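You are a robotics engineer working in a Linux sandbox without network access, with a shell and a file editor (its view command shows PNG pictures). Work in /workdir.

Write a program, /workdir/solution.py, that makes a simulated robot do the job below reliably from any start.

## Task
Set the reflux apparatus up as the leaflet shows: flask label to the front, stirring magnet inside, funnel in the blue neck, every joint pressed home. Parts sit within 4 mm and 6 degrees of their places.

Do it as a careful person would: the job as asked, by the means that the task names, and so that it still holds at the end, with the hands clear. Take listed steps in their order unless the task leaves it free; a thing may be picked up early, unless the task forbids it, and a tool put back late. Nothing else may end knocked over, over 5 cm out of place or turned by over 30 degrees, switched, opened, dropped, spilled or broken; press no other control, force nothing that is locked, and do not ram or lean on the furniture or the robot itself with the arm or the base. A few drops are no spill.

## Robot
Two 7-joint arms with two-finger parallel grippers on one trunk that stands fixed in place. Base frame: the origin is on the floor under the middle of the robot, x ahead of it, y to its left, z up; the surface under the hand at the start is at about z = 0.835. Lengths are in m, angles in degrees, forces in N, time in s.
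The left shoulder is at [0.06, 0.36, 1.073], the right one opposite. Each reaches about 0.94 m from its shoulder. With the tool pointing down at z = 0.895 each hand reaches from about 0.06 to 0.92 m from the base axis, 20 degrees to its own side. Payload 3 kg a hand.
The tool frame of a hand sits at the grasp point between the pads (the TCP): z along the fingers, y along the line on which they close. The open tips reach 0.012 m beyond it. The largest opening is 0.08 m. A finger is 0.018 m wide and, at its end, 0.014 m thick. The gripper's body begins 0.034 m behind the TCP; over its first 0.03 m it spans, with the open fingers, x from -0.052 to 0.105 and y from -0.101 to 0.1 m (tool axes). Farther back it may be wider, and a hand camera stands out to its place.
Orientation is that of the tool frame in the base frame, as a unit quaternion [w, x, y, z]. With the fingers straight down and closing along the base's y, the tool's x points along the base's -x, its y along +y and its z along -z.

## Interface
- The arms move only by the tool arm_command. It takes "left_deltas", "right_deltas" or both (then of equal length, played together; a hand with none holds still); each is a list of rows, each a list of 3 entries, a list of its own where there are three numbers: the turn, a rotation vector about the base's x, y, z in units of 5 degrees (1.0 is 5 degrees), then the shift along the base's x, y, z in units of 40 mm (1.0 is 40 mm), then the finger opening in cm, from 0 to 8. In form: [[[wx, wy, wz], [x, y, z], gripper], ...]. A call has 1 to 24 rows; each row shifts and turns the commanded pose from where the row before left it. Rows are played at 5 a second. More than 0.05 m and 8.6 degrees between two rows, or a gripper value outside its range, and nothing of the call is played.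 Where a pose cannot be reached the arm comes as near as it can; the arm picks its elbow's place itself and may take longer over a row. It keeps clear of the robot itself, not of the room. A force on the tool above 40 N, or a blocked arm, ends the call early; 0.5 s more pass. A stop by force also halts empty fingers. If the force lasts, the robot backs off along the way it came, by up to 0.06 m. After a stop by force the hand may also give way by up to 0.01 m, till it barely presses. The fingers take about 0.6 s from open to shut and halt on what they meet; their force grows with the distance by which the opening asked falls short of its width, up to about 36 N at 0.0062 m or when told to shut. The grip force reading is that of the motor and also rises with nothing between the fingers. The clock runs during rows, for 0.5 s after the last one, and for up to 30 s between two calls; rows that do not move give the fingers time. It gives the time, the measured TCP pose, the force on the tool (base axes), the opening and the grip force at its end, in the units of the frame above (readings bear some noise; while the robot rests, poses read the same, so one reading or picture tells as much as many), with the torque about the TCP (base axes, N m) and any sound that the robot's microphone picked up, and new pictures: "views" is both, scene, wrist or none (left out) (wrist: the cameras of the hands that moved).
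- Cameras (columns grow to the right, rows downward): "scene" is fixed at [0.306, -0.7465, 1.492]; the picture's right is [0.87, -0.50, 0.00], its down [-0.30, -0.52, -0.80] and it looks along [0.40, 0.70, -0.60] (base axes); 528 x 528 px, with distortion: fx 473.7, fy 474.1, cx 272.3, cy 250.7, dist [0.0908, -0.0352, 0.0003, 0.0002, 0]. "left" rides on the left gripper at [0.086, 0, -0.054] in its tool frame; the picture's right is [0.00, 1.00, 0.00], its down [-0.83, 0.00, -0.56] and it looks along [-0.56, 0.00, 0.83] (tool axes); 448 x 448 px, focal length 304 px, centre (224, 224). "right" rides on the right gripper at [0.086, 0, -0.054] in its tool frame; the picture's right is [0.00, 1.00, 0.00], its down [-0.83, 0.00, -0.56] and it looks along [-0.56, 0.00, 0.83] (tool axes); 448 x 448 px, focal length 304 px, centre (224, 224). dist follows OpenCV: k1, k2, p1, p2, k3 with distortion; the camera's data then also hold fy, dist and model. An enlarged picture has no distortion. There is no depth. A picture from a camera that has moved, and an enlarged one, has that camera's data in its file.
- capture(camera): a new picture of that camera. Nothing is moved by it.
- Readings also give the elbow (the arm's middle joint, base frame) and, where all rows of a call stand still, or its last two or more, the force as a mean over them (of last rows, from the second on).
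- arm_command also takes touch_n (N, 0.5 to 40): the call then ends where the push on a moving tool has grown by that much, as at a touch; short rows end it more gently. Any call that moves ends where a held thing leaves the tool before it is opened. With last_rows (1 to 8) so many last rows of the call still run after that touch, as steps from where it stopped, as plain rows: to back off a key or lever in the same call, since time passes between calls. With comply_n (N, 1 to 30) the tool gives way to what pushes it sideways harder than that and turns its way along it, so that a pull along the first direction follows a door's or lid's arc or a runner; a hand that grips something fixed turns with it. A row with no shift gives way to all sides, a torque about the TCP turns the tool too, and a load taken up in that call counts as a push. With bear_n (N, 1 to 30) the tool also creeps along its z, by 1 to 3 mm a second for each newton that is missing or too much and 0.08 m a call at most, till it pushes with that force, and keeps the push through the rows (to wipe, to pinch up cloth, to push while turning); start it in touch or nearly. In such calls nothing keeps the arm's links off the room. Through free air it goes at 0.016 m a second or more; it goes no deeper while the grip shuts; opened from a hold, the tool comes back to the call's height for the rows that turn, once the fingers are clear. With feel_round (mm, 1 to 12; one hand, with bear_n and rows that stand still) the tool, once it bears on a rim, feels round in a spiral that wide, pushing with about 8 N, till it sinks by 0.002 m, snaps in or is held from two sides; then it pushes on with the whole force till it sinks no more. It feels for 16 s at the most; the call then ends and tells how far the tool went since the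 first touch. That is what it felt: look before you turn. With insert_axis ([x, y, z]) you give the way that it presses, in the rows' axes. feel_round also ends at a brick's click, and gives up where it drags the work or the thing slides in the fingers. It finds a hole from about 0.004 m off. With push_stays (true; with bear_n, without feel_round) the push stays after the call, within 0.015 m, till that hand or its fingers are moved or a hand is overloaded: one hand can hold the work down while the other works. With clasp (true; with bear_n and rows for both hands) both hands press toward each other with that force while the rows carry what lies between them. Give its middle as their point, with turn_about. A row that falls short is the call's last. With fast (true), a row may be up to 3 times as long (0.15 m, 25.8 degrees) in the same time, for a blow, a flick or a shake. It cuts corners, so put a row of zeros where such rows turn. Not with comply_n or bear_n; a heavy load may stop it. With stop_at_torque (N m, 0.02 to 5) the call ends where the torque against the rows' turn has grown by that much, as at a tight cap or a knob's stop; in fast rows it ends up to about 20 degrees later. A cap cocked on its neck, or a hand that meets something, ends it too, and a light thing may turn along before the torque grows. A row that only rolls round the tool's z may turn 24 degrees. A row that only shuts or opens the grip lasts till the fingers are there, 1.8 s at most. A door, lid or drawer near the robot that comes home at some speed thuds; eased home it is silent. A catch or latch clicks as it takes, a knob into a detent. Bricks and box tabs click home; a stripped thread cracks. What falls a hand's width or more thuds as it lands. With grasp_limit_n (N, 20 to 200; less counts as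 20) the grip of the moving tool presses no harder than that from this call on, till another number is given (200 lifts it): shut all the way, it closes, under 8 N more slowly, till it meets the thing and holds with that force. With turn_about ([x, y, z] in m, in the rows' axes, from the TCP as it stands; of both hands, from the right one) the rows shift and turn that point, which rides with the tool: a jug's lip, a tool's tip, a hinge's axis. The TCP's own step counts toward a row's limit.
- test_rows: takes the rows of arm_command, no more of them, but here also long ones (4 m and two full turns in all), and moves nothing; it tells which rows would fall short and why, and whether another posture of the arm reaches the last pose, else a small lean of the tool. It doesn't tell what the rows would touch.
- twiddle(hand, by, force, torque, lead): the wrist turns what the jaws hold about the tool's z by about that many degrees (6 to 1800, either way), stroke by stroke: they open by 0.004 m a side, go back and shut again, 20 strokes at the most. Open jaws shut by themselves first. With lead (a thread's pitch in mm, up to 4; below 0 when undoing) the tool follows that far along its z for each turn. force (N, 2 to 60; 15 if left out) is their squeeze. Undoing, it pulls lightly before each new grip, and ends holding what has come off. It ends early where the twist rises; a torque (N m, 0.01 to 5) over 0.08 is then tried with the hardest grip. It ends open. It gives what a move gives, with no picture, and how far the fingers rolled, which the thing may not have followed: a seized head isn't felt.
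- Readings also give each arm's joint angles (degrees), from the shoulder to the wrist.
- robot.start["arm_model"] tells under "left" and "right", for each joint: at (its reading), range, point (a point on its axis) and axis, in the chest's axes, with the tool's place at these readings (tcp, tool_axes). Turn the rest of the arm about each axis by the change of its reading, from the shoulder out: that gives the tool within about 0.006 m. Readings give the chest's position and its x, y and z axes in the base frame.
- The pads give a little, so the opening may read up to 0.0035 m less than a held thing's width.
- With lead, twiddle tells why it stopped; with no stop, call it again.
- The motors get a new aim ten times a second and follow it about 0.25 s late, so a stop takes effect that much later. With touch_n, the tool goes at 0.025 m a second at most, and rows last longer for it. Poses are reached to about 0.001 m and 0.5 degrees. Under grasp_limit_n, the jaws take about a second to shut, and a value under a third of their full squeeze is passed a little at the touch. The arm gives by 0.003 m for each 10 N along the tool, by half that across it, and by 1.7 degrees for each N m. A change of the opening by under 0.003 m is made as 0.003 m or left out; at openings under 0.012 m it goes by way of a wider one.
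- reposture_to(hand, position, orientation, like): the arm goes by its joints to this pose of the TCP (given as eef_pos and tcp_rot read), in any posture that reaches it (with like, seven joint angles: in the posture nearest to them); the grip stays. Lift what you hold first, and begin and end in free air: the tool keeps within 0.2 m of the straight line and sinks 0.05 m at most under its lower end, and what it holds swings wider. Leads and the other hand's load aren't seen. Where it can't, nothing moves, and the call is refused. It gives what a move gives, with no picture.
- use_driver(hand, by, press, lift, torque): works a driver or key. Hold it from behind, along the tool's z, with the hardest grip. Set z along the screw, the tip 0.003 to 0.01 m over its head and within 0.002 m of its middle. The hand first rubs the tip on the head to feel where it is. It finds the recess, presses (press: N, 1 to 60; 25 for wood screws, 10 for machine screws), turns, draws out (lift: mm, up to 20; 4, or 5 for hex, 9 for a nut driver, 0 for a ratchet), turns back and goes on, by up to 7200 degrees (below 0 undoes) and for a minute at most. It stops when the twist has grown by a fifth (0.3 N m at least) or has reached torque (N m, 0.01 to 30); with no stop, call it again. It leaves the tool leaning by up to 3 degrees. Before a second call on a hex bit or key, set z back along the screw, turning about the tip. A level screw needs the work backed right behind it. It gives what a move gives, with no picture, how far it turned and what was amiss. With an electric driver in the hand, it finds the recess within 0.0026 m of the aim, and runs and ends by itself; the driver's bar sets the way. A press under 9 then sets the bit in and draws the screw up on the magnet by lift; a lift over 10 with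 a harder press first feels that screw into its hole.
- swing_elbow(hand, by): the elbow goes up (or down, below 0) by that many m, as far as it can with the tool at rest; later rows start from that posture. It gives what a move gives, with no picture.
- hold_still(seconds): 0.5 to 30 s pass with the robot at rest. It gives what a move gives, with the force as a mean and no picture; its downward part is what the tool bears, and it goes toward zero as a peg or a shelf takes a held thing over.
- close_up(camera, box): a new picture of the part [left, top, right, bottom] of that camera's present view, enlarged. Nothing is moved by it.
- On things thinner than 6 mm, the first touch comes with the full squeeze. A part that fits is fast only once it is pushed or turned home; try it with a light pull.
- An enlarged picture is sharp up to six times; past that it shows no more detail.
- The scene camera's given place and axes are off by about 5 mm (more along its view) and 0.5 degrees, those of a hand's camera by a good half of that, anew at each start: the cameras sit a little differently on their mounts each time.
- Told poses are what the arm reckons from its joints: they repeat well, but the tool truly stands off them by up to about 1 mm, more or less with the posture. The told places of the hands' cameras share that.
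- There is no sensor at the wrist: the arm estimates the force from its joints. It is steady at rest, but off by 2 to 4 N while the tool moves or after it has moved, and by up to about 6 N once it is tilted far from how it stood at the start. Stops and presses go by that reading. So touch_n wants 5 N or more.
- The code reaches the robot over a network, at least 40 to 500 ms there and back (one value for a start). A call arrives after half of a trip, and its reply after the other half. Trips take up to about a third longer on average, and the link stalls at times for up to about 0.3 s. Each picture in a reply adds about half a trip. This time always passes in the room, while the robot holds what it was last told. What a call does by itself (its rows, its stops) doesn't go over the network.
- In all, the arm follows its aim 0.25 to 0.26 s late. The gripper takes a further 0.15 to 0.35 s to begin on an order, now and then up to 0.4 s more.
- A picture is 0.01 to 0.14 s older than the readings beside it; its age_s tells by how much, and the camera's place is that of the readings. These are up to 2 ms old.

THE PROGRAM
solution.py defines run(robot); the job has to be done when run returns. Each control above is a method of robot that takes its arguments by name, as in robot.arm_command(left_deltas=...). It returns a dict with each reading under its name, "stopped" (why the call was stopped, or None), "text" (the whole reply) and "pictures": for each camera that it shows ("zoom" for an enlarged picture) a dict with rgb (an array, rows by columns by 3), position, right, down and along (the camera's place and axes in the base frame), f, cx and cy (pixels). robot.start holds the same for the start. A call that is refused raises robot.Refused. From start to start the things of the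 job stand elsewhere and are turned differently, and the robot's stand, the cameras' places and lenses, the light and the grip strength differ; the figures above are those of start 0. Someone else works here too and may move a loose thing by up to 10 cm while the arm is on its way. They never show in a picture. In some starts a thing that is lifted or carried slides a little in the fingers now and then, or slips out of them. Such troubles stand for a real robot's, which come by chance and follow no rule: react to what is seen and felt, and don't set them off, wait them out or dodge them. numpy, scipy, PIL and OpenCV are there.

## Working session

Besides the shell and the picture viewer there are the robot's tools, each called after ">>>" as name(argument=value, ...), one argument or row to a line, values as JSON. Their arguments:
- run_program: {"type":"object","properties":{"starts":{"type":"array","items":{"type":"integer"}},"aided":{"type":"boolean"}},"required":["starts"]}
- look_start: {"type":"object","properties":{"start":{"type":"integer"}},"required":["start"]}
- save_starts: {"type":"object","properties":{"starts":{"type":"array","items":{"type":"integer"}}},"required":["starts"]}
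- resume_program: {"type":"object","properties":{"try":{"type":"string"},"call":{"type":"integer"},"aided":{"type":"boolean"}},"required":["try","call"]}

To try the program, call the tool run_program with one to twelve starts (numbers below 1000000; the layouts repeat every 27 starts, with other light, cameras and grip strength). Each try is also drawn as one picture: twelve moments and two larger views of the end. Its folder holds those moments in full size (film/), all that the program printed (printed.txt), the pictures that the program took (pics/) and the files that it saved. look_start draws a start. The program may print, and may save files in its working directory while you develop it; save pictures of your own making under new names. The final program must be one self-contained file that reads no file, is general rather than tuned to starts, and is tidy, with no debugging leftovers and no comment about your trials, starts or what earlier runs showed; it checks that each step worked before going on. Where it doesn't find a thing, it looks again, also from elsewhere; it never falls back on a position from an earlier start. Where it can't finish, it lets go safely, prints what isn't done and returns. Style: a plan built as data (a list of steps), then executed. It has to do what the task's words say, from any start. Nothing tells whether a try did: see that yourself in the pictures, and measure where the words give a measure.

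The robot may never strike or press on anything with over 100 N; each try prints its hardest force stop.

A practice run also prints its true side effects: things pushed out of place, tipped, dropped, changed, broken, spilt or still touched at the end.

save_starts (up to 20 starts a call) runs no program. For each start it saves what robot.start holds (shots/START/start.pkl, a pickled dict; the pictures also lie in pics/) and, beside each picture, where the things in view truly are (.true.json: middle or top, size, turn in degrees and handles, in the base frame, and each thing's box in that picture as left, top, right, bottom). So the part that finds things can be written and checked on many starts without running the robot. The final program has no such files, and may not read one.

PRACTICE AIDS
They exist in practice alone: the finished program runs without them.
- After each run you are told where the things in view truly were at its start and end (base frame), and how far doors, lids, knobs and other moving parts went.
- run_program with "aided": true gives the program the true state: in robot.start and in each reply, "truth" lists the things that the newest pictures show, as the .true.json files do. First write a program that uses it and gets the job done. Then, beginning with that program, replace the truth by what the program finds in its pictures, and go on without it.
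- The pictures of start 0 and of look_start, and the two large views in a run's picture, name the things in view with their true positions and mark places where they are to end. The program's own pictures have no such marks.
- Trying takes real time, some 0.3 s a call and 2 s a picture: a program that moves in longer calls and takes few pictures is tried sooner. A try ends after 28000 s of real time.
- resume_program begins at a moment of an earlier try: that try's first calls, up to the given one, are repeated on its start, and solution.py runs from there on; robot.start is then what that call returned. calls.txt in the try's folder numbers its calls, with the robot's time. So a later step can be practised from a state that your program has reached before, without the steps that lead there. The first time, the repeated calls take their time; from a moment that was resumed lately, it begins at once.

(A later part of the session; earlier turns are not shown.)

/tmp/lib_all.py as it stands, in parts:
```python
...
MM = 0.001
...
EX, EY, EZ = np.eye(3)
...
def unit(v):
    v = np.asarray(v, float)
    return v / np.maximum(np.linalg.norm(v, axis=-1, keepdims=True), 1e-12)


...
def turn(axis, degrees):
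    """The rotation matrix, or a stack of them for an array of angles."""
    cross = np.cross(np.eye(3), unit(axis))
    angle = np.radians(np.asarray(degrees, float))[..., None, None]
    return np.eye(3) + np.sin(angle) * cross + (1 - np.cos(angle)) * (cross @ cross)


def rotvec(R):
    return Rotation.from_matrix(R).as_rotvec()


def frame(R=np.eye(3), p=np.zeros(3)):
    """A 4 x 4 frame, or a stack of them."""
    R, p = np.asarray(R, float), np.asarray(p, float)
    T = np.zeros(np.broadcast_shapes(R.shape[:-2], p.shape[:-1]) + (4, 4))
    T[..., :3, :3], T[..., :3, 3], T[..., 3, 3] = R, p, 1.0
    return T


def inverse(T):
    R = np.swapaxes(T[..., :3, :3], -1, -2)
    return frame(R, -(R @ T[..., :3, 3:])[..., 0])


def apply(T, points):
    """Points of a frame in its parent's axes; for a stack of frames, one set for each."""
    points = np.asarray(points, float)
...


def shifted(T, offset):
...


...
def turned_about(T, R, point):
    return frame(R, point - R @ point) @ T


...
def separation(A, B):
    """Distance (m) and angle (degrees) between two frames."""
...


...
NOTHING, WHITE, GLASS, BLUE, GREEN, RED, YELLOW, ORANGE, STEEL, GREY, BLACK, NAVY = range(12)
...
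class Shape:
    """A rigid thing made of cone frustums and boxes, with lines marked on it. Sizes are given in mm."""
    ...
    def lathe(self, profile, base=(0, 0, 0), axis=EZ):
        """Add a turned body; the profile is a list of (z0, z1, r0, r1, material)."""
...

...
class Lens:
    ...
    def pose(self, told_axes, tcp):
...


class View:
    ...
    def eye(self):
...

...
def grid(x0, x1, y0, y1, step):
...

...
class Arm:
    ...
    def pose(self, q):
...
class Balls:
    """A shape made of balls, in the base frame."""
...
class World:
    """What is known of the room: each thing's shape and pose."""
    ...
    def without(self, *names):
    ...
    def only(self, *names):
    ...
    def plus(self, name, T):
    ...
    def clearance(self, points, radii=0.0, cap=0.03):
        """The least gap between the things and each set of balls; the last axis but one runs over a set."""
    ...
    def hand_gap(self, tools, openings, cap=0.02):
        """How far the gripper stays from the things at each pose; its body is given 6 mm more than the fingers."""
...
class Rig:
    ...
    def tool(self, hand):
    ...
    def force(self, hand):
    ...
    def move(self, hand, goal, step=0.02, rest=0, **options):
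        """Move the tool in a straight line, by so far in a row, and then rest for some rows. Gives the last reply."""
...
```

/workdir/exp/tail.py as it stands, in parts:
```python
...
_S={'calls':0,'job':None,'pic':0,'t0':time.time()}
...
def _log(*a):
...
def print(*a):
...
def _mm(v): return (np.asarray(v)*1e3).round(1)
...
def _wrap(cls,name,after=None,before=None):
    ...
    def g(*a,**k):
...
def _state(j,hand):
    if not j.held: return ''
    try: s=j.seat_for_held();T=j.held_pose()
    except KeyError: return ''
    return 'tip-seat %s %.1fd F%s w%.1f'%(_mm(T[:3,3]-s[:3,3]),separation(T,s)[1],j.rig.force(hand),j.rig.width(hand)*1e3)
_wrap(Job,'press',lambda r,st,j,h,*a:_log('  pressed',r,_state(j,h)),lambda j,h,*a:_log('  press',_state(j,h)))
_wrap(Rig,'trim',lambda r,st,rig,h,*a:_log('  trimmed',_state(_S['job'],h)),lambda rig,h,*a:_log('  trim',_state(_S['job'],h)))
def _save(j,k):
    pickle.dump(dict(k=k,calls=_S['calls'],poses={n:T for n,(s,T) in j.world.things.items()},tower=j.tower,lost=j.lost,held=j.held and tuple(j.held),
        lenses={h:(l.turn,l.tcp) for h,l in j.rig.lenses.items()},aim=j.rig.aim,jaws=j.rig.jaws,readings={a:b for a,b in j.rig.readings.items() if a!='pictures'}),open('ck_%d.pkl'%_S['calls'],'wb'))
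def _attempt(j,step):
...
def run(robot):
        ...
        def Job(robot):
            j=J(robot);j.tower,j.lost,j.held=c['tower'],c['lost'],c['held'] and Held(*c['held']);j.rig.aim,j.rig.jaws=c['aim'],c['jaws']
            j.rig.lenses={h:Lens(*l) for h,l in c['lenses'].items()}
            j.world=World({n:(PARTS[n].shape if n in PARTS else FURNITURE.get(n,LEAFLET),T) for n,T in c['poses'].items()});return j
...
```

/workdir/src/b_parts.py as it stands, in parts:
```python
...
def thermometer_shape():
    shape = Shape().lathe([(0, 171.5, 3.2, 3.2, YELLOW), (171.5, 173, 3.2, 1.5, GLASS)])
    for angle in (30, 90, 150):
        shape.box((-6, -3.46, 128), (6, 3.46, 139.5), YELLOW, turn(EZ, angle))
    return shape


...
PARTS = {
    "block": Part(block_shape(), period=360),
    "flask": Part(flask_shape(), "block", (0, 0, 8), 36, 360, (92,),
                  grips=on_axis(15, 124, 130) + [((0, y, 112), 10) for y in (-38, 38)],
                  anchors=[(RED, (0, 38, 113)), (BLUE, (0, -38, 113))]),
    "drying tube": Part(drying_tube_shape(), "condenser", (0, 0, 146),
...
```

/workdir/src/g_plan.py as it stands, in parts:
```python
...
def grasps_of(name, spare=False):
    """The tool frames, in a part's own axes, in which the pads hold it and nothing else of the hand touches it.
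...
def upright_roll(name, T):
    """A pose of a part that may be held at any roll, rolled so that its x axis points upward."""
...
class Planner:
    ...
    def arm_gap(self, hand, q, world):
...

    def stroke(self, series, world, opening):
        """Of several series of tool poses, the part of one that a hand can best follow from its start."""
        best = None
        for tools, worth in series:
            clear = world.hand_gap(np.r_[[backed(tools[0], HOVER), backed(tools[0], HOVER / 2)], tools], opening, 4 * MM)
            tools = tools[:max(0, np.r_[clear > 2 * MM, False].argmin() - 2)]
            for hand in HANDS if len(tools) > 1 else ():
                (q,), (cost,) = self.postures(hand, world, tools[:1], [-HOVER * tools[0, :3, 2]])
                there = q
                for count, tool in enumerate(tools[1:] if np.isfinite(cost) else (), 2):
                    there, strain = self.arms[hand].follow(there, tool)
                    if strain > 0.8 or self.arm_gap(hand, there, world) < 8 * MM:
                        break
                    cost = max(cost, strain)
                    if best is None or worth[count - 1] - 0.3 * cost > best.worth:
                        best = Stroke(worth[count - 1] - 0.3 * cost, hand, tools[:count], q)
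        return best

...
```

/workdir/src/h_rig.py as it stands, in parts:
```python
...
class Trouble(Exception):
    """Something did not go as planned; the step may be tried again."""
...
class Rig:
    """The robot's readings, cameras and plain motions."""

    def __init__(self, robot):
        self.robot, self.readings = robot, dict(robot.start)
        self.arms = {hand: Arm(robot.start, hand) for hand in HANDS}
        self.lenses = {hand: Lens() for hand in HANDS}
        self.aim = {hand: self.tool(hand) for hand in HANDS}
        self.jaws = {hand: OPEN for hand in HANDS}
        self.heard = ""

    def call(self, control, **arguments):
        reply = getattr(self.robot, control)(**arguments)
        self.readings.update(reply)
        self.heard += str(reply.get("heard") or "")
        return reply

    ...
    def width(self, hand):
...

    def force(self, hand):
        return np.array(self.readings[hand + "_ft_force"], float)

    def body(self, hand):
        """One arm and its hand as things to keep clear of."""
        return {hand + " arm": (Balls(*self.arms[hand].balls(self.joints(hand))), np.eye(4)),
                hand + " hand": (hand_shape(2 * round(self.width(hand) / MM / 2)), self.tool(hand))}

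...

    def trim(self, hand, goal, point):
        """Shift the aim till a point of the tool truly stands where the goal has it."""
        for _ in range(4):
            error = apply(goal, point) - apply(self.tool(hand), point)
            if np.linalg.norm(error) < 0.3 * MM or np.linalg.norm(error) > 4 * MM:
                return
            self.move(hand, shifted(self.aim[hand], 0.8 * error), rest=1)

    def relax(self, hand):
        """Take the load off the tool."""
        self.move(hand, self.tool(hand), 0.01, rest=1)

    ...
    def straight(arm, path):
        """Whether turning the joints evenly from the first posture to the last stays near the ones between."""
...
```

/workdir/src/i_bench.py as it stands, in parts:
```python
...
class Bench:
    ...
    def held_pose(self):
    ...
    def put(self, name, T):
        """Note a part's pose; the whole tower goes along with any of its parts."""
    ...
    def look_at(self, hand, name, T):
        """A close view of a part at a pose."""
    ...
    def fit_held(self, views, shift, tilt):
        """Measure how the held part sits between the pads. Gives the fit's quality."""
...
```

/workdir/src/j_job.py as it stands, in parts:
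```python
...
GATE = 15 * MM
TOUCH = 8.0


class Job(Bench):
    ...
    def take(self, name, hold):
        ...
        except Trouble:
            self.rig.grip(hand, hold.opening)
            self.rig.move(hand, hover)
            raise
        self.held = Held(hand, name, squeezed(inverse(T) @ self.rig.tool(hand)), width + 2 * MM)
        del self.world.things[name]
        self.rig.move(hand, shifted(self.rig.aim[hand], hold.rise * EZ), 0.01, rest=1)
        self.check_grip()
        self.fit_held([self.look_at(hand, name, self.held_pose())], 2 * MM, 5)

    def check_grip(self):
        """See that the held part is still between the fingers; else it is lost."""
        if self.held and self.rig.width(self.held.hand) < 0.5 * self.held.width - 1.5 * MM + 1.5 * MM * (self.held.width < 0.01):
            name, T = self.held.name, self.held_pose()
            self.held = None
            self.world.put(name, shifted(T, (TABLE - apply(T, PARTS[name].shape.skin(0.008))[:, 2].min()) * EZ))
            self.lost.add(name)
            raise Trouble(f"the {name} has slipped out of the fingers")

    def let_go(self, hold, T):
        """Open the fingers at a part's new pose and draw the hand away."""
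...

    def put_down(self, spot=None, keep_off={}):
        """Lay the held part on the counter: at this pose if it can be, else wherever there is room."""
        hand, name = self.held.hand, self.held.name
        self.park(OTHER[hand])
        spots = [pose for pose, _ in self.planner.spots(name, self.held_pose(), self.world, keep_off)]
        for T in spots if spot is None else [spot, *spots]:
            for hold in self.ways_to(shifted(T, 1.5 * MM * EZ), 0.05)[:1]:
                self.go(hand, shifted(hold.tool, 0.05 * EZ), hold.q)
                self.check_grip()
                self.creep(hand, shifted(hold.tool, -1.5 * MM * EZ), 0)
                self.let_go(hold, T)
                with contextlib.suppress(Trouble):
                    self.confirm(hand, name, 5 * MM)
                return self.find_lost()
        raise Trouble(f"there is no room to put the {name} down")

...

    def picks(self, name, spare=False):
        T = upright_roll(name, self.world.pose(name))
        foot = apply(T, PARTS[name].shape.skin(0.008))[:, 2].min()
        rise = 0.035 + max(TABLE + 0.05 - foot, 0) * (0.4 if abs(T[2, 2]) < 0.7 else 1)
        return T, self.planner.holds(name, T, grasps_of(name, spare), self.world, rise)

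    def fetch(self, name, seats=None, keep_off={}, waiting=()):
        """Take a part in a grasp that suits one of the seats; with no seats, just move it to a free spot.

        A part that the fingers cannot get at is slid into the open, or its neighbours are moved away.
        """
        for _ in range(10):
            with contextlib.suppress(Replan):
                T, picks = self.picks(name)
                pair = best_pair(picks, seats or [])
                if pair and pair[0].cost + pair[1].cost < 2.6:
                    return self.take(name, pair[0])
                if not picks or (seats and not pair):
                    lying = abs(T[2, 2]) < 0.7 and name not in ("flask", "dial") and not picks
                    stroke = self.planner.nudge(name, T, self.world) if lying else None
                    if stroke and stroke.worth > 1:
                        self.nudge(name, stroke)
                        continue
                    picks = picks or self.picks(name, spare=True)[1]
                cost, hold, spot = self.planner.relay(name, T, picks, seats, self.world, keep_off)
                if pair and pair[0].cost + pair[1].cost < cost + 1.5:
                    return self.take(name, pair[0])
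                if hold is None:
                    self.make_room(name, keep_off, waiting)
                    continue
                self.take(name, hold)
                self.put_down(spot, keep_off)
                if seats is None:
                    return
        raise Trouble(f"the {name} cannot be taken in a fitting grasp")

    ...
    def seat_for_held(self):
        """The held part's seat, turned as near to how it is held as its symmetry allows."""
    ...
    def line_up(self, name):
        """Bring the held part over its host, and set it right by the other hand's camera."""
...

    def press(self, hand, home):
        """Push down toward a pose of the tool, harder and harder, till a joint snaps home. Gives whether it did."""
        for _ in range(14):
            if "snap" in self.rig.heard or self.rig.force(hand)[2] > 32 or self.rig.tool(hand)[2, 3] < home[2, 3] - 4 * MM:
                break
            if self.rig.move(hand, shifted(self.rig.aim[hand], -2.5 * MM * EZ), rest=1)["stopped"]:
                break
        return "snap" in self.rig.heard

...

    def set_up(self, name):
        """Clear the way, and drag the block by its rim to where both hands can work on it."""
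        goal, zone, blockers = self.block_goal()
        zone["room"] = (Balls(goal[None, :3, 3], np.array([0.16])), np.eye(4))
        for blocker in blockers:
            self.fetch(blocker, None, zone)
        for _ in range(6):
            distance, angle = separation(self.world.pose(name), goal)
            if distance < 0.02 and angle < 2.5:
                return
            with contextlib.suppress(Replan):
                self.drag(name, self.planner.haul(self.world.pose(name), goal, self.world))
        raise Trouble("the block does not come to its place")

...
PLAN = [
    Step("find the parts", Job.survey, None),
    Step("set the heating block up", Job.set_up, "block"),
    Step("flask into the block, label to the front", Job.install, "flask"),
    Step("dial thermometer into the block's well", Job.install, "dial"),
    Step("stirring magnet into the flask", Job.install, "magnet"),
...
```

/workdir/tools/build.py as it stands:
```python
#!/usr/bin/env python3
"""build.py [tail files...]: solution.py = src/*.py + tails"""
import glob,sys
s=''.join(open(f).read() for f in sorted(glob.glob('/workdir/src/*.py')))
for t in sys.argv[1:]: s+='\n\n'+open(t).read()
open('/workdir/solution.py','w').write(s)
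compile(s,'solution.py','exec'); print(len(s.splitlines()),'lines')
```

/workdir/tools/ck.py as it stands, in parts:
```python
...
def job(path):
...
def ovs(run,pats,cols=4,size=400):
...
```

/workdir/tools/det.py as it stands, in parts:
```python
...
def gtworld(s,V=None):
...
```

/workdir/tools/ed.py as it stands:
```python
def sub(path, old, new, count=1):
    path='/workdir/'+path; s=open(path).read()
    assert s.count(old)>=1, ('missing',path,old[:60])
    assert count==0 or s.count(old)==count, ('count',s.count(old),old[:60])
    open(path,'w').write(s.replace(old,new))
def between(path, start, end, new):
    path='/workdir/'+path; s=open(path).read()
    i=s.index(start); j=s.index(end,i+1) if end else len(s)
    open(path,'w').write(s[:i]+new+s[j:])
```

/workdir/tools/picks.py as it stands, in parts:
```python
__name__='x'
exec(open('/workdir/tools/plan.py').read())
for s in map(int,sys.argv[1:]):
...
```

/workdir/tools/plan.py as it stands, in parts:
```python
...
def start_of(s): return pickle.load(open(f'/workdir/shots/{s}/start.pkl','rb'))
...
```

View /tmp/m.png

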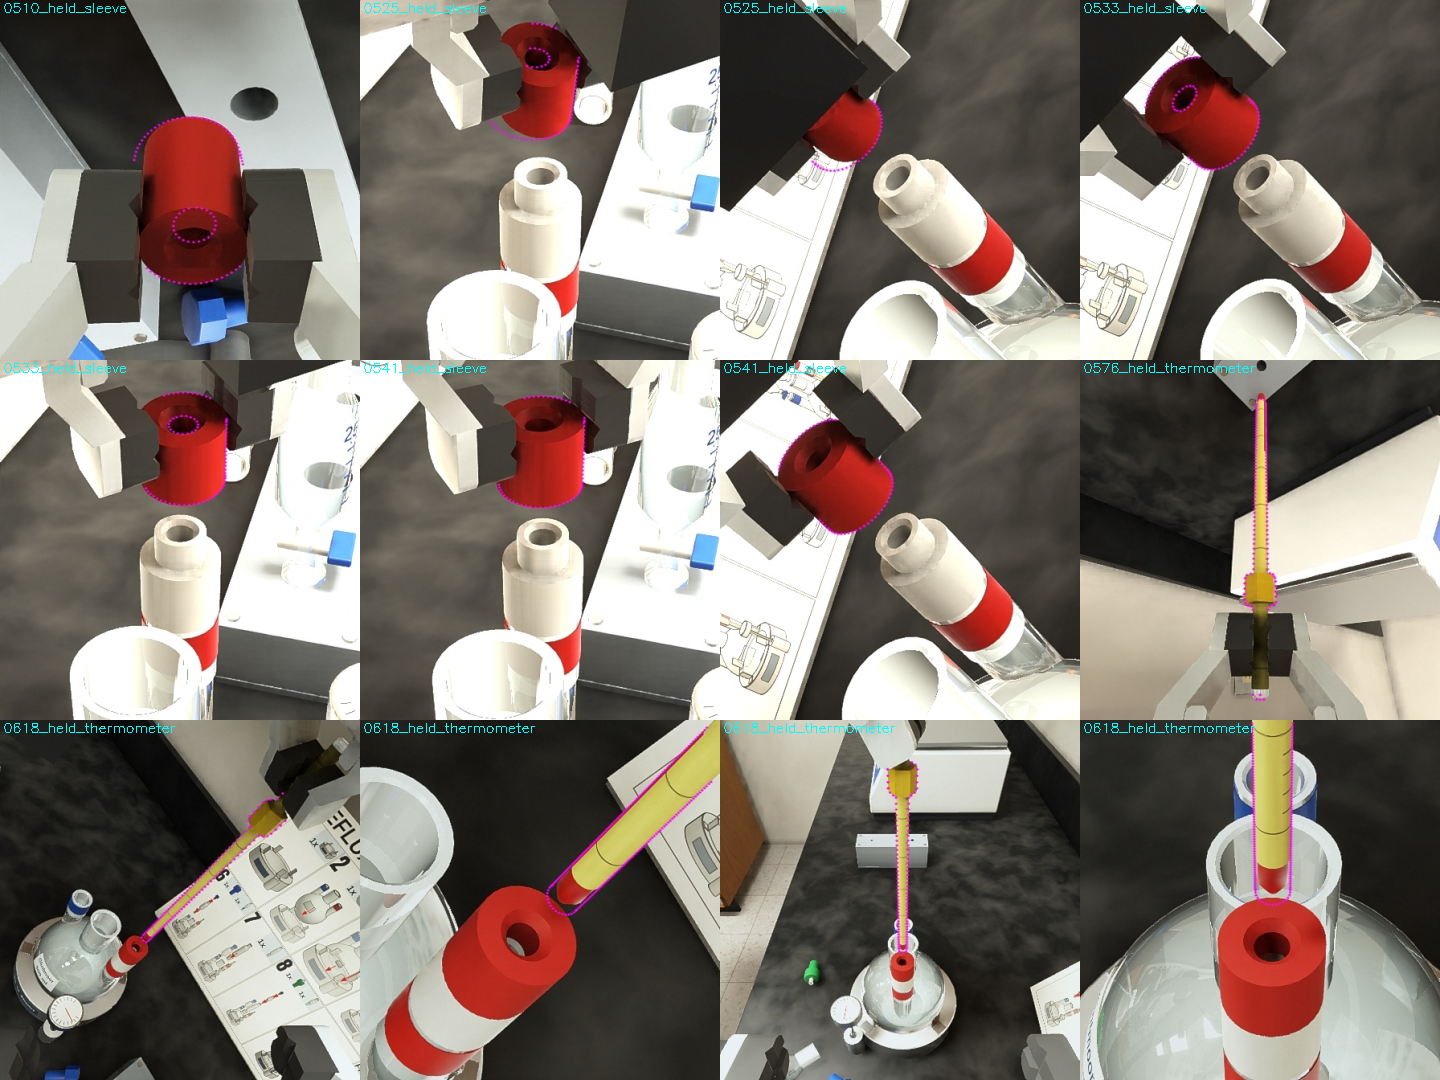

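```bash
cd /workdir && cat > exp/pop.py <<'E'
def _press(j,hand,home):
    r=j.rig
    def step(dz,tag):
        rep=r.move(hand,shifted(r.aim[hand],dz*MM*EZ),rest=2)
        _log(tag,'tcp-home',_mm(r.tool(hand)[:3,3]-home[:3,3]),'rot',np.degrees(rotvec(r.tool(hand)[:3,:3]@home[:3,:3].T)),'F',r.force(hand),'M',r.readings[hand+'_moment'],rep.get('heard') or '')
        return rep.get('heard') or ''
    for cyc in range(2):
        while r.force(hand)[2]<(18 if cyc==0 else 26):
            if step(-1.5,'dn') and cyc==0: break
        while r.force(hand)[2]>-8 and r.tool(hand)[2,3]<home[2,3]+4*MM: step(2.5,'up')
    raise RuntimeError('done')
Job.press=_press
E
python3 tools/build.py exp/tail.py exp/pop.py && echo /workdir/runs/016_start0/ck_557.pkl > resume.txt
```

```text
2589 lines
```

>>> resume_program(
  try="runs/016_start0",
  call=557,
)

```text
start 0: the program ran to its end; ended at 847 s after 107 calls; force stops 0; side effects: rfx thermometer is still touched; picture: runs/017_start0/film.png
truly, at the start (base frame, m): heating block middle [0.813, -0.082, 0.864], turned -76.0 degrees; stirring magnet middle [0.625, -0.39, 0.868], turned -90.0 degrees; dial thermometer middle [0.787, 0.189, 0.852], turned 51.0 degrees; three-neck flask middle [0.619, 0.145, 0.884], turned 91.0 degrees; thermometer adaptor middle [0.652, 0.049, 0.845], turned 61.0 degrees; rubber sleeve middle [0.628, -0.342, 0.872], turned -89.0 degrees; stem thermometer middle [0.776, 0.301, 0.925], turned -90.0 degrees; dropping funnel middle [0.733, -0.21, 0.917], turned -90.0 degrees; funnel stopper middle [0.685, -0.137, 0.845], turned 171.0 degrees; coil condenser middle [0.588, -0.153, 0.848], turned -55.0 degrees; drying tube middle [0.797, -0.362, 0.847], turned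 -81.0 degrees; vented bung middle [0.622, 0.016, 0.845], turned 96.0 degrees
truly, at the end (base frame, m): heating block middle [0.753, -0.036, 0.864], turned -91.0 degrees; stirring magnet middle [0.762, -0.023, 0.857], turned 40.0 degrees; dial thermometer middle [0.696, -0.086, 0.886], turned 69.0 degrees; three-neck flask middle [0.755, -0.038, 0.917], turned -92.0 degrees; thermometer adaptor middle [0.754, -0.075, 0.974], turned -71.0 degrees; rubber sleeve middle [0.754, -0.075, 0.998], turned -29.0 degrees; stem thermometer middle [0.754, -0.075, 0.966], turned -151.0 degrees; dropping funnel middle [0.733, -0.21, 0.917], turned -90.0 degrees; funnel stopper middle [0.685, -0.137, 0.845], turned 171.0 degrees; coil condenser middle [0.588, -0.153, 0.848], turned -55.0 degrees; drying tube middle [0.797, -0.362, 0.847], turned -81.0 degrees; vented bung middle [0.623, 0.016, 0.845], turned 64.0 degrees; leaflet middle [1.021, -0.221, 0.968], turned -93.0 degrees; spares drawer middle [0.741, -0.104, 0.68], slid to 0.0 (shut 0.0, open 0.35)
truly, parts that move: spares drawer slides from 0 (shut) to 350 (open) mm: 0 at the start, 0 to 0 on the way, 0 at the end
CRASH
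```

```bash
cd /workdir && grep -E ' (dn|up) |host' runs/017_start0/log.txt | sed -E 's/^\[([0-9]+) [^]]*\]/\1/; s/  +/ /g' | cut -c1-150
```

```text
601 host sleeve q0.81 [0.84 0.82 0.79 0.8 ] [-0.7 -0.5 0.3] 0.0d
618 host sleeve q0.82 [0.81 0.82 0.83 0.81] [0.1 0.1 0.3] 0.0d
626 dn tcp-home [-0.2 -1. 0.5] rot [ 0.3 -0.12 0.19] F [1.8 5.3 1.8] M [-0.24, 0.09, -0.2] 
627 dn tcp-home [-0.3 -1.1 0.4] rot [ 0.28 -0.23 0.19] F [1.8 5.4 3.2] M [-0.24, 0.08, -0.2] 
628 dn tcp-home [-0.3 -1.1 0.4] rot [ 0.27 -0.34 0.19] F [1.8 5.5 5.8] M [-0.22, 0.08, -0.2] 
629 dn tcp-home [-0.3 -1.1 0.4] rot [ 0.16 -0.33 0.16] F [1.8 5.6 7.1] M [-0.22, 0.07, -0.19] 
630 dn tcp-home [-0.3 -1.1 0.3] rot [ 0.14 -0.47 0.15] F [1.7 5.9 9.8] M [-0.23, 0.08, -0.21] 
631 dn tcp-home [-1. -3. 0.1] rot [ 0.06 -0.46 0.02] F [ 1.1 3.1 11.7] M [-0.36, 0.18, -0.28] pop
632 up tcp-home [-0.6 -2.7 0.1] rot [-0.06 -0.3 0.11] F [0.8 2.1 9.2] M [-0.34, 0.18, -0.24] 
633 up tcp-home [-1. -2.7 0.2] rot [ 0.09 -0.21 0.02] F [1.3 2.2 5.2] M [-0.27, 0.15, -0.23] 
634 up tcp-home [-0.7 -2.1 0.2] rot [ 0.19 -0.11 0.16] F [1.2 2.3 3.4] M [-0.29, 0.16, -0.24] 
635 up tcp-home [-0.9 -1.8 1.7] rot [0.2 0. 0.15] F [ 1.2 1.8 -0.2] M [-0.26, 0.13, -0.23] 
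636 up tcp-home [-0.7 -1.8 4.1] rot [0.2 0. 0.15] F [1.3 2. 0.1] M [-0.3, 0.22, -0.3] 
637 dn tcp-home [-0.8 -1.7 2.9] rot [0.2 0. 0.15] F [0.6 1.4 1. ] M [-0.22, 0.21, -0.23] 
638 dn tcp-home [-0.5 -1.7 0.8] rot [0.2 0. 0.15] F [0.6 1.9 1.5] M [-0.23, 0.29, -0.2] 
639 dn tcp-home [-0.6 -1.7 0.5] rot [ 0.19 -0.11 0.16] F [1.2 1.7 2.7] M [-0.23, 0.27, -0.19] 
640 dn tcp-home [-0.7 -1.8 0.4] rot [ 0.19 -0.11 0.16] F [1.2 1.7 4.7] M [-0.24, 0.27, -0.2] 
641 dn tcp-home [-0.8 -2. 0.3] rot [ 0.17 -0.22 0.16] F [1.2 1.7 6. ] M [-0.24, 0.25, -0.2] 
642 dn tcp-home [-0.7 -2.1 0.3] rot [ 0.05 -0.32 0.13] F [0.5 1.8 7.7] M [-0.29, 0.19, -0.21] 
643 dn tcp-home [-0.8 -1.7 0.2] rot [ 0.05 -0.35 0.12] F [0.2 1.6 8.9] M [-0.28, 0.19, -0.19] 
644 dn tcp-home [-0.8 -2.1 0.1] rot [-0.08 -0.44 0.1 ] F [ 0.8 1.6 12.1] M [-0.28, 0.28, -0.22] 
645 dn tcp-home [-0.7 -2.4 0.1] rot [-0.08 -0.44 0.1 ] F [ 0.5 1.5 13.5] M [-0.25, 0.3, -0.21] 
646 dn tcp-home [-0.8 -2.8 -0. ] rot [-0.09 -0.55 0.1 ] F [ 0.5 1.3 15.7] M [-0.25, 0.31, -0.21] 
647 dn tcp-home [-0.8 -3.3 -1.1] rot [-0.08 -0.44 0.1 ] F [ 0.2 1.9 16.3] M [-0.22, 0.32, -0.23] snap, pop
648 dn tcp-home [-0.9 -2.8 -1.1] rot [-0.09 -0.55 0.1 ] F [ 0.9 1.6 18.4] M [-0.19, 0.34, -0.26] 
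649 dn tcp-home [-0.9 -3.3 -1.1] rot [-0.09 -0.55 0.1 ] F [ 0.1 2.1 20.5] M [-0.16, 0.37, -0.29] 
650 dn tcp-home [-0.7 -3.2 -1.1] rot [-0.21 -0.65 0.07] F [-0.5 1.9 21.8] M [-0.15, 0.38, -0.28] 
651 dn tcp-home [-0.9 -3.4 -1.2] rot [-0.22 -0.76 0.08] F [-0.1 1. 23.6] M [-0.07, 0.35, -0.2] 
652 dn tcp-home [-1.1 -3.1 -1.2] rot [-0.24 -0.9 0.07] F [ 1. 1.1 24.2] M [-0.11, 0.34, -0.24] 
653 dn tcp-home [-1.3 -3.7 -1.3] rot [-0.24 -0.9 0.07] F [ 1.5 1.1 26.1] M [-0.05, 0.39, -0.23] 
654 up tcp-home [-1.2 -3.2 -1.2] rot [-0.24 -0.9 0.07] F [ 1.8 1. 23.5] M [-0.1, 0.33, -0.23] 
655 up tcp-home [-0.7 -2.7 -1.1] rot [-0.35 -0.89 0.04] F [ 0.8 0.6 19.8] M [-0.13, 0.22, -0.19] 
656 up tcp-home [-0.7 -2.7 -1.1] rot [-0.07 -0.67 -0.01] F [ 0.9 0.7 16.3] M [-0.14, 0.2, -0.21] snap
657 up tcp-home [-0.6 -2.5 -1.1] rot [-0.09 -0.55 0.1 ] F [ 1.3 1.3 14.2] M [-0.15, 0.28, -0.26] 
658 up tcp-home [-0.3 -2.3 -1.1] rot [-0.08 -0.44 0.1 ] F [ 0.7 1.3 11.9] M [-0.21, 0.24, -0.25] 
659 up tcp-home [-0.5 -2. -1.1] rot [ 0.05 -0.32 0.13] F [1.3 1.8 7.7] M [-0.23, 0.13, -0.31] 
660 up tcp-home [-0.4 -2. -1.1] rot [ 0.16 -0.33 0.16] F [1.3 2. 5.2] M [-0.23, 0.13, -0.32] 
661 up tcp-home [-0.2 -1.9 -1. ] rot [ 0.17 -0.22 0.16] F [1.3 2.2 0.8] M [-0.26, 0.11, -0.31] 
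662 up tcp-home [ 0.2 -1.9 0.3] rot [0.2 0. 0.15] F [ 0.6 3.1 -0.9] M [-0.25, 0.21, -0.35] 
663 up tcp-home [-0.3 -1.7 2.7] rot [-0.02 0.03 0.1 ] F [-0.8 1.6 -3.7] M [-0.21, 0.02, -0.31] 
664 up tcp-home [-0. -1.8 5.5] rot [0.09 0.01 0.13] F [-0.1 2.1 -3.1] M [-0.24, 0.11, -0.37] 
```

```bash
cd /workdir
cat > /tmp/e.py <<'E'
exec(open('/workdir/tools/ed.py').read())
sub('src/b_parts.py','Shape().lathe([(0, 171.5, 3.2, 3.2, YELLOW),','Shape().lathe([(0, 3, 1.3, 3, RED), (3, 7.5, 3, 3.1, RED), (7.5, 171.5, 3.2, 3.2, YELLOW),\n                          ')
sub('src/h_rig.py','''        self.heard = ""
''','''        self.locked = 0
''')
sub('src/h_rig.py','''        self.heard += str(reply.get("heard") or "")
''','''        sounds = str(reply.get("heard"))
        self.locked += sounds.count("snap") - sounds.count("pop")
''')
sub('src/h_rig.py','''    """The robot's readings, cameras and plain motions."""''','''    """The robot's readings, cameras and plain motions. It counts the joints that snap home and those that pop."""''')
between('src/h_rig.py','    def force(','    def body','''    def load(self, hand):
        """The force and the torque on the tool."""
        return np.array([self.readings[hand + "_ft_force"], self.readings[hand + "_moment"]], float)

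''')
between('src/h_rig.py','    def trim(','    def relax','''    def sink(self, hand, goal, point):
        """Go down to a pose in short steps, each of which sets right how far a point of the tool has strayed."""
        error = np.zeros(3)
        for height in (9 * MM, 4 * MM, 0):
            step = shifted(goal, height * EZ)
            self.move(hand, shifted(step, error), 0.006, rest=1)
            error = np.clip(error + 0.8 * (apply(step, point) - apply(self.tool(hand), point)), -3 * MM, 3 * MM)

    def give_way(self, hand, idle, drop, **options):
        """Go down by so much, and yield to the side load by which the tool's load differs from the idle one."""
        force, torque = (self.load(hand) - idle) * (1, 1, 0)
        force, torque = (unit(load + 1e-9) * np.clip(np.linalg.norm(load) - noise, 0, most)
                         for load, noise, most in ((force, 0.3, 5), (torque, 0.06, 0.6)))
        goal = turned_about(self.aim[hand], turn(torque + 1e-12, 0.8 * np.linalg.norm(torque)), self.aim[hand][:3, 3])
        return self.move(hand, shifted(goal, 0.4 * MM * force - drop * EZ), 0.006, rest=2, **options)

''')
sub('src/j_job.py','''        self.fit_held([self.look_at(hand, name, self.held_pose())], 2 * MM, 5)
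''','''        if name != "sleeve":
            self.fit_held([self.look_at(hand, name, self.held_pose())], 2 * MM, 5)
''')
between('src/j_job.py','    def press(','    def set_up','''    def open_joints(self):
        """How many of the tower's joints have not snapped home, or have popped since."""
        return sum(name not in UNLOCKED for name in self.tower) - self.rig.locked

    def insert(self, hand, home, idle):
        """Lower the held part till the tool is at its home. Gives whether it got there."""
        stalls = 0
        for _ in range(12):
            left = self.rig.tool(hand)[2, 3] - home[2, 3]
            if left < 2.5 * MM or stalls == 2:
                break
            drop = left - MM if left < 0.01 else min(left - 6 * MM, 0.04)
            stalls += bool(self.rig.give_way(hand, idle, drop, touch_n=TOUCH)["stopped"])
            self.check_grip()
        return left < 5 * MM

    def press(self, hand, home, idle, joints):
        """Push straight down, harder and harder, till so many joints are locked."""
        for _ in range(2):
            for _ in range(16):
                push, left = (self.rig.load(hand) - idle)[0, 2], self.rig.tool(hand)[2, 3] - home[2, 3]
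                if self.rig.locked >= joints or push > PRESS or left < -4 * MM:
                    break
                if self.rig.give_way(hand, idle, 2 * MM)["stopped"]:
                    break
            self.rig.relax(hand)

    def install(self, name):
        """Fetch a part and press it home in its host."""
        part = PARTS[name]
        if not self.held:
            self.fetch(name, self.planner.holds(name, self.seat(name), grasps_of(name), self.world, part.dip + GATE))
        hand, hold = self.held.hand, self.line_up(name)
        seat, gate = self.seat_for_held(), self.rig.aim[hand]
        self.rig.sink(hand, shifted(hold.tool, (part.dip + 2 * MM) * EZ), inverse(self.held.grasp)[:3, 3])
        idle = self.rig.load(hand)
        if not self.insert(hand, hold.tool, idle):
            self.rig.move(hand, gate, 0.01)
            raise Trouble(f"the {name} does not go into the {part.host}")
        if name not in UNLOCKED:
            self.press(hand, hold.tool, idle, self.rig.locked + self.open_joints() + 1)
        self.let_go(hold, seat if name != "magnet" else shifted(seat, -0.14 * EZ))
        self.tower.append(name)

    def block_goal(self):
        """The place for the block, its front toward the robot, for which the fewest parts have to be moved first.

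        Gives its pose, the zones to keep free and the parts that lie in its way or that the tower would hem in.
        """
        start, room = self.world.pose("block")[:3, 3], self.world.pose("racks")[:3, 3]
        order = [step.part for step in PLAN if step.part in self.loose()]
        picks = {name: self.picks(name, self.world.without("block", *order[:k]))[1] for k, name in enumerate(order)}
        options = []
        for X, Y in grid(0.01, 0.15, 0.24, 0.37, 0.02):
            goal = frame(turn(EZ, 180), room + (X, Y, 0))
            lane = np.linspace(start, goal[:3, 3], 12) + 0.02 * EZ
            zones = {"lane": (Balls(lane, np.r_[np.full(11, 0.095), 0.11]), np.eye(4))}
            tower, blockers = World().plus("block", goal), []
            for name in order:
                skin = apply(self.world.pose(name), PARTS[name].shape.skin(0.008))
                near = np.linalg.norm(skin - lane[-1], axis=1).min() < 0.17
                if World(zones).clearance(skin) < 0 or (not self.planner.any_free(picks[name], tower) if picks[name] else near):
                    blockers.append(name)
                tower.put(name, tower.pose(PARTS[name].host) @ PARTS[name].seat)
            tight = self.world.only("racks", "leaflet").clearance(lane[3:], 0.075) < 0
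            zones["tower"] = (Balls(lane[-1:], np.array([0.18])), np.eye(4))
            options.append((len(blockers) + 5 * tight + 8 * abs(goal[0, 3] - 0.68) + 4 * abs(goal[1, 3]), goal, zones, blockers))
        return min(options, key=lambda option: option[0])[1:]

''')
sub('src/j_job.py','''        goal, zone, blockers = self.block_goal()
        zone["room"] = (Balls(goal[None, :3, 3], np.array([0.16])), np.eye(4))
        for blocker in blockers:
            self.fetch(blocker, None, zone)
''','''        goal, zones, blockers = self.block_goal()
        self.reserved = {"tower": zones["tower"]}
        for blocker in blockers:
            self.fetch(blocker, None, zones)
''')
sub('src/j_job.py','''    def picks(self, name, spare=False):
        T = upright_roll(name, self.world.pose(name))''','''    def picks(self, name, world, spare=False):
        """A part's pose and the ways to pick it up."""
        T = upright_roll(name, self.world.pose(name))''')
sub('src/j_job.py','grasps_of(name, spare), self.world, rise)','grasps_of(name, spare), world, rise)')
sub('src/j_job.py','self.picks(name)\n','self.picks(name, self.world)\n')
sub('src/j_job.py','self.picks(name, spare=True)','self.picks(name, self.world, spare=True)')
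sub('src/j_job.py','''    def put_down(self, spot=None, keep_off={}):''','''    def put_down(self, spot=None, keep_off=()):''')
sub('src/j_job.py','self.held_pose(), self.world, keep_off)]','self.held_pose(), self.world, keep_off or self.reserved)]')
sub('src/j_job.py','keep_off={}, waiting=()):','keep_off=(), waiting=()):')
sub('src/j_job.py','''        for _ in range(10):
            with contextlib.suppress(Replan):
                T, picks''','''        keep_off = keep_off or self.reserved
        for _ in range(10):
            with contextlib.suppress(Replan):
                T, picks''')
sub('src/j_job.py','''TOUCH = 8.0
''','''TOUCH, PRESS = 8.0, 27.0
UNLOCKED = ("block", "dial", "magnet")
''')
sub('src/i_bench.py','''        self.held = None

    def loose''','''        self.held = None
        self.reserved = {}

    def loose''')
sub('src/g_plan.py','''    def stroke(self, series''','''    def any_free(self, holds, world):
        """Whether one of the better holds keeps well clear of these things."""
        holds = [hold for hold in holds if hold.cost < holds[0].cost + 0.8][:30]
        tools, aways, openings = (np.array([getattr(hold, key) for hold in holds]) for key in ("tool", "away", "opening"))
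        gaps = np.minimum(world.hand_gap(tools, openings, 0.008), world.hand_gap(shifted(tools, aways), openings, 0.008))
        return any(gap > 6 * MM and self.arm_gap(hold.hand, hold.q, world) > 0.02 for gap, hold in zip(gaps, holds))

    def stroke(self, series''')
between('exp/tail.py',"    return 'tip-seat","def _save","""    return 'tip-seat %s %.1fd'%(_mm(T[:3,3]-s[:3,3]),separation(T,s)[1])
_wrap(Job,'press',lambda r,st,j,h,home,idle,n:_log('  pressed locked %d/%d'%(j.rig.locked,n),_state(j,h)))
_wrap(Job,'insert',lambda r,st,j,h,*a:_log('  inserted',r,_state(j,h)),lambda j,h,*a:_log('  insert',_state(j,h)))
_wrap(Rig,'give_way',lambda r,st,rig,h,idle,drop,**k:_log('   gw %.1f'%(drop*1e3),_state(_S['job'],h),'F',(rig.load(h)-idle)[0].round(1),'M',(rig.load(h)-idle)[1,:2],'w%.1f'%(rig.width(h)*1e3)))
""")
sub('exp/tail.py','aim=j.rig.aim,','aim=j.rig.aim,locked=j.rig.locked,reserved={n:(b.centres,b.radii) for n,(b,T) in j.reserved.items()},')
sub('exp/tail.py',"j.rig.aim,j.rig.jaws=c['aim'],c['jaws']","j.rig.aim,j.rig.jaws=c['aim'],c['jaws'];j.rig.locked=c.get('locked',sum(n not in UNLOCKED for n in j.tower));j.reserved={n:(Balls(*b),np.eye(4)) for n,b in c.get('reserved',{}).items()}")
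E
python3 /tmp/e.py && cat > /tmp/a.py <<'E'
__name__='x'
exec(open('/workdir/tools/plan.py').read())
class R: pass
for s in map(int,sys.argv[1:]):
    W,G=gtworld(s);r=R();r.start=start_of(s);j=Job(r)
    for n,T in G.items(): W.put(n,T)
    j.world=W;t0=time.time();g,z,b=j.block_goal();print(s,g[:2,3],(g[:2,3]-W.pose('racks')[:2,3]),'from',W.pose('block')[:2,3],b,'%.0fs'%(time.time()-t0),flush=True)
E
export OMP_NUM_THREADS=1; (python3 -W ignore /tmp/a.py 0 1 2 3 4 5 & sleep 1; python3 -W ignore /tmp/a.py 6 7 8 9 10 11; wait) | sort -n
```

```text
0 [0.735 0.01 ] [0.11 0.3 ] from [ 0.815 -0.082] ['adaptor', 'bung'] 12s
1 [ 0.636 -0.039] [0.01 0.3 ] from [ 0.792 -0.075] ['adaptor'] 7s
2 [ 0.716 -0.139] [0.09 0.3 ] from [ 0.763 -0.128] [] 6s
3 [ 0.685 -0.041] [0.01 0.3 ] from [ 0.796 -0.072] ['funnel', 'condenser'] 5s
4 [ 0.754 -0.031] [0.13 0.36] from [0.946 0.098] ['flask', 'condenser'] 6s
5 [0.755 0.03 ] [0.13 0.32] from [ 0.744 -0.031] ['dial', 'bung'] 10s
6 [ 0.635 -0.08 ] [0.01 0.36] from [ 0.608 -0.169] ['flask'] 14s
7 [0.676 0.05 ] [0.05 0.34] from [ 0.745 -0.03 ] ['flask', 'funnel'] 11s
8 [0.685 0.029] [0.01 0.32] from [ 0.684 -0.013] ['drying tube'] 7s
9 [ 0.715 -0.041] [0.09 0.3 ] from [ 0.799 -0.064] ['dial'] 5s
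10 [ 0.756 -0.1  ] [0.13 0.24] from [ 0.821 -0.091] ['funnel', 'bung'] 5s
11 [0.675 0.01 ] [0.05 0.3 ] from [ 0.644 -0.058] ['adaptor', 'condenser'] 7s
```

```bash
cd /workdir && python3 tools/build.py exp/tail.py
```

```text
2622 lines
```

>>> run_program(
  starts=[2,5,9,11],
  aided=true,
)

```text
start 2: the program ran to its end; ended at 279 s after 154 calls; force stops 0; side effects: none; picture: runs/018_start2/film.png
truly, at the start (base frame, m): heating block middle [0.766, -0.129, 0.864], turned 83.0 degrees; stirring magnet middle [0.624, -0.415, 0.868], turned -116.0 degrees; dial thermometer middle [0.839, 0.244, 0.852], turned 55.0 degrees; three-neck flask middle [0.693, 0.05, 0.884], turned -173.0 degrees; thermometer adaptor middle [0.79, -0.381, 0.845], turned 147.0 degrees; rubber sleeve middle [0.632, -0.461, 0.872], turned -11.0 degrees; stem thermometer middle [0.776, 0.151, 0.925], turned -90.0 degrees; dropping funnel middle [0.733, -0.36, 0.917], turned -90.0 degrees; funnel stopper middle [0.602, -0.265, 0.845], turned -72.0 degrees; coil condenser middle [0.683, -0.49, 0.918], turned -11.0 degrees; drying tube middle [0.585, -0.371, 0.847], turned -87.0 degrees; vented bung middle [0.807, -0.44, 0.845], turned 63.0 degrees; bench balance tare key middle [0.703, 0.371, 0.939], slid to -0.0 (shut 0.0, open 0.002); bench balance middle [0.83, 0.455, 0.918], turned -90.0 degrees
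truly, at the end (base frame, m): heating block middle [0.739, -0.119, 0.864], turned -88.0 degrees; stirring magnet middle [0.624, -0.415, 0.868], turned -116.0 degrees; dial thermometer middle [0.839, 0.244, 0.852], turned 55.0 degrees; three-neck flask middle [0.741, -0.118, 0.911], turned -88.0 degrees; thermometer adaptor middle [0.79, -0.381, 0.845], turned 147.0 degrees; rubber sleeve middle [0.632, -0.461, 0.872], turned -11.0 degrees; stem thermometer middle [0.776, 0.151, 0.925], turned -90.0 degrees; dropping funnel middle [0.733, -0.36, 0.917], turned -90.0 degrees; funnel stopper middle [0.602, -0.265, 0.845], turned -72.0 degrees; coil condenser middle [0.683, -0.49, 0.918], turned -11.0 degrees; drying tube middle [0.585, -0.371, 0.847], turned -87.0 degrees; vented bung middle [0.807, -0.44, 0.845], turned 63.0 degrees; bench balance tare key middle [0.703, 0.371, 0.939], slid to -0.0 (shut 0.0, open 0.002)
truly, parts that move: bench balance tare key slides from 0 (shut) to 2 (open) mm: -0 at the start, -0 to -0 on the way, -0 at the end; spares drawer slides from 0 (shut) to 350 (open) mm: 0 at the start, 0 to 0 on the way, 0 at the end
Not done: dial thermometer into the block's well; stirring m

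start 5: the program ran to its end; ended at 1092 s after 832 calls; force stops 0; side effects: none; picture: runs/018_start5/film.png
truly, at the start (base frame, m): heating block middle [0.743, -0.03, 0.864], turned -90.0 degrees; stirring magnet middle [0.614, -0.293, 0.868], turned -69.0 degrees; dial thermometer middle [0.712, 0.074, 0.852], turned 60.0 degrees; three-neck flask middle [0.685, 0.214, 0.884], turned -26.0 degrees; thermometer adaptor middle [0.622, 0.061, 0.845], turned -14.0 degrees; rubber sleeve middle [0.625, -0.348, 0.872], turned -114.0 degrees; stem thermometer middle [0.776, 0.301, 0.925], turned -90.0 degrees; dropping funnel middle [0.58, -0.249, 0.862], turned 49.0 degrees; funnel stopper middle [0.606, -0.07, 0.846], turned -7.0 degrees; coil condenser middle [0.782, -0.152, 0.918], turned -8.0 degrees; drying tube middle [0.605, -0.023, 0.847], turned -33.0 degrees; vented bung middle [0.816, 0.089, 0.845], turned 126.0 degrees; bench balance tare key middle [0.703, 0.521, 0.939], slid to -0.0 (shut 0.0, open 0.002); leaflet middle [0.989, -0.244, 0.968], turned -87.0 degrees
truly, at the end (base frame, m): heating block middle [0.743, -0.03, 0.864], turned -90.0 degrees; stirring magnet middle [0.614, -0.293, 0.868], turned -69.0 degrees; dial thermometer middle [0.712, 0.074, 0.852], turned 60.0 degrees; three-neck flask middle [0.685, 0.214, 0.884], turned -26.0 degrees; thermometer adaptor middle [0.622, 0.061, 0.845], turned -14.0 degrees; rubber sleeve middle [0.625, -0.348, 0.872], turned -114.0 degrees; stem thermometer middle [0.776, 0.301, 0.925], turned -90.0 degrees; dropping funnel middle [0.58, -0.249, 0.862], turned 49.0 degrees; funnel stopper middle [0.606, -0.07, 0.846], turned -7.0 degrees; coil condenser middle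 [0.782, -0.152, 0.918], turned -8.0 degrees; drying tube middle [0.605, -0.023, 0.847], turned -33.0 degrees; vented bung middle [0.816, 0.089, 0.845], turned 126.0 degrees
truly, parts that move: bench balance tare key slides from 0 (shut) to 2 (open) mm: -0 at the start, -0 to -0 on the way, -0 at the end; spares drawer slides from 0 (shut) to 350 (open) mm: 0 at the start, 0 to 0 on the way, 0 at the end
Not done: find the parts; set the heating block up; flask in

start 9: the program ran to its end; ended at 2146 s after 1557 calls; force stops 1, the hardest at 40 N; side effects: rfx bung is still touched; picture: runs/018_start9/film.png
truly, at the start (base frame, m): heating block middle [0.799, -0.06, 0.864], turned -179.0 degrees; stirring magnet middle [0.625, -0.44, 0.868], turned -90.0 degrees; dial thermometer middle [0.605, -0.055, 0.852], turned 129.0 degrees; three-neck flask middle [0.697, 0.115, 0.884], turned -133.0 degrees; thermometer adaptor middle [0.821, -0.181, 0.845], turned 81.0 degrees; rubber sleeve middle [0.616, -0.382, 0.872], turned -79.0 degrees; stem thermometer middle [0.776, 0.251, 0.925], turned -90.0 degrees; dropping funnel middle [0.738, -0.188, 0.849], turned 75.0 degrees; funnel stopper middle [0.66, -0.393, 0.846], turned 134.0 degrees; coil condenser middle [0.835, -0.457, 0.848], turned -57.0 degrees; drying tube middle [0.782, -0.389, 0.847], turned -91.0 degrees; vented bung middle [0.843, -0.313, 0.845], turned -7.0 degrees; bench balance tare key middle [0.703, 0.471, 0.939], slid to -0.0 (shut 0.0, open 0.002)
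truly, at the end (base frame, m): heating block middle [0.713, -0.039, 0.864], turned -89.0 degrees; stirring magnet middle [0.721, -0.021, 0.851], turned 17.0 degrees; dial thermometer middle [0.656, -0.091, 0.886], turned 162.0 degrees; three-neck flask middle [0.715, -0.039, 0.911], turned -88.0 degrees; thermometer adaptor middle [0.716, -0.077, 0.968], turned -119.0 degrees; rubber sleeve middle [0.716, -0.077, 0.992], turned -99.0 degrees; stem thermometer middle [0.716, -0.077, 0.96], turned -151.0 degrees; dropping funnel middle [0.711, -0.001, 1.014], turned -90.0 degrees; funnel stopper middle [0.713, -0.001, 1.08], turned -178.0 degrees; coil condenser middle [0.724, -0.039, 1.035], turned -92.0 degrees; drying tube middle [0.715, -0.039, 1.143], turned 134.0 degrees; vented bung middle [0.413, -0.42, 1.194], turned 21.0 degrees; bench balance tare key middle [0.703, 0.471, 0.939], slid to -0.0 (shut 0.0, open 0.002)
truly, parts that move: bench balance tare key slides from 0 (shut) to 2 (open) mm: -0 at the start, -0 to -0 on the way, -0 at the end; spares drawer slides from 0 (shut) to 350 (open) mm: 0 at the start, 0 to 0 on the way, 0 at the end
Not done: bung into the drying tube

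start 11: the program ran to its end; ended at 734 s after 433 calls; force stops 0; side effects: none; picture: runs/018_start11/film.png
truly, at the start (base frame, m): heating block middle [0.644, -0.056, 0.864], turned -175.0 degrees; stirring magnet middle [0.625, -0.39, 0.868], turned -90.0 degrees; dial thermometer middle [0.586, 0.139, 0.852], turned -137.0 degrees; three-neck flask middle [0.722, 0.175, 0.902], turned -62.0 degrees; thermometer adaptor middle [0.699, 0.055, 0.845], turned 61.0 degrees; rubber sleeve middle [0.62, -0.309, 0.872], turned -77.0 degrees; stem thermometer middle [0.776, 0.301, 0.925], turned -90.0 degrees; dropping funnel middle [0.733, -0.21, 0.917], turned -90.0 degrees; funnel stopper middle [0.677, -0.226, 0.847], turned 105.0 degrees; coil condenser middle [0.823, 0.0, 0.848], turned 36.0 degrees; drying tube middle [0.824, -0.36, 0.847], turned 134.0 degrees; vented bung middle [0.827, -0.311, 0.845], turned 1.0 degrees; bench balance tare key middle [0.703, 0.521, 0.939], slid to -0.0 (shut 0.0, open 0.002); bench balance middle [0.83, 0.605, 0.918], turned -90.0 degrees
truly, at the end (base frame, m): heating block middle [0.637, -0.031, 0.864], turned -90.0 degrees; stirring magnet middle [0.625, -0.39, 0.868], turned -90.0 degrees; dial thermometer middle [0.586, 0.139, 0.852], turned -137.0 degrees; three-neck flask middle [0.638, -0.031, 0.911], turned -90.0 degrees; thermometer adaptor middle [0.618, 0.392, 0.845], turned 1.0 degrees; rubber sleeve middle [0.62, -0.309, 0.872], turned -77.0 degrees; stem thermometer middle [0.776, 0.301, 0.925], turned -90.0 degrees; dropping funnel middle [0.733, -0.21, 0.917], turned -90.0 degrees; funnel stopper middle [0.677, -0.226, 0.847], turned 105.0 degrees; coil condenser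 middle [0.823, 0.0, 0.848], turned 36.0 degrees; drying tube middle [0.824, -0.36, 0.847], turned 134.0 degrees; vented bung middle [0.827, -0.311, 0.845], turned 1.0 degrees; bench balance tare key middle [0.703, 0.521, 0.939], slid to -0.0 (shut 0.0, open 0.002)
truly, parts that move: bench balance tare key slides from 0 (shut) to 2 (open) mm: -0 at the start, -0 to -0 on the way, -0 at the end; spares drawer slides from 0 (shut) to 350 (open) mm: 0 at the start, 0 to 0 on the way, 0 at the end; weighing drawer slides from 0 (shut) to 350 (open) mm: 0 at the start, 0 to 0 on the way, 0 at the end
Not done: dial thermometer into the block's well; stirring m
```

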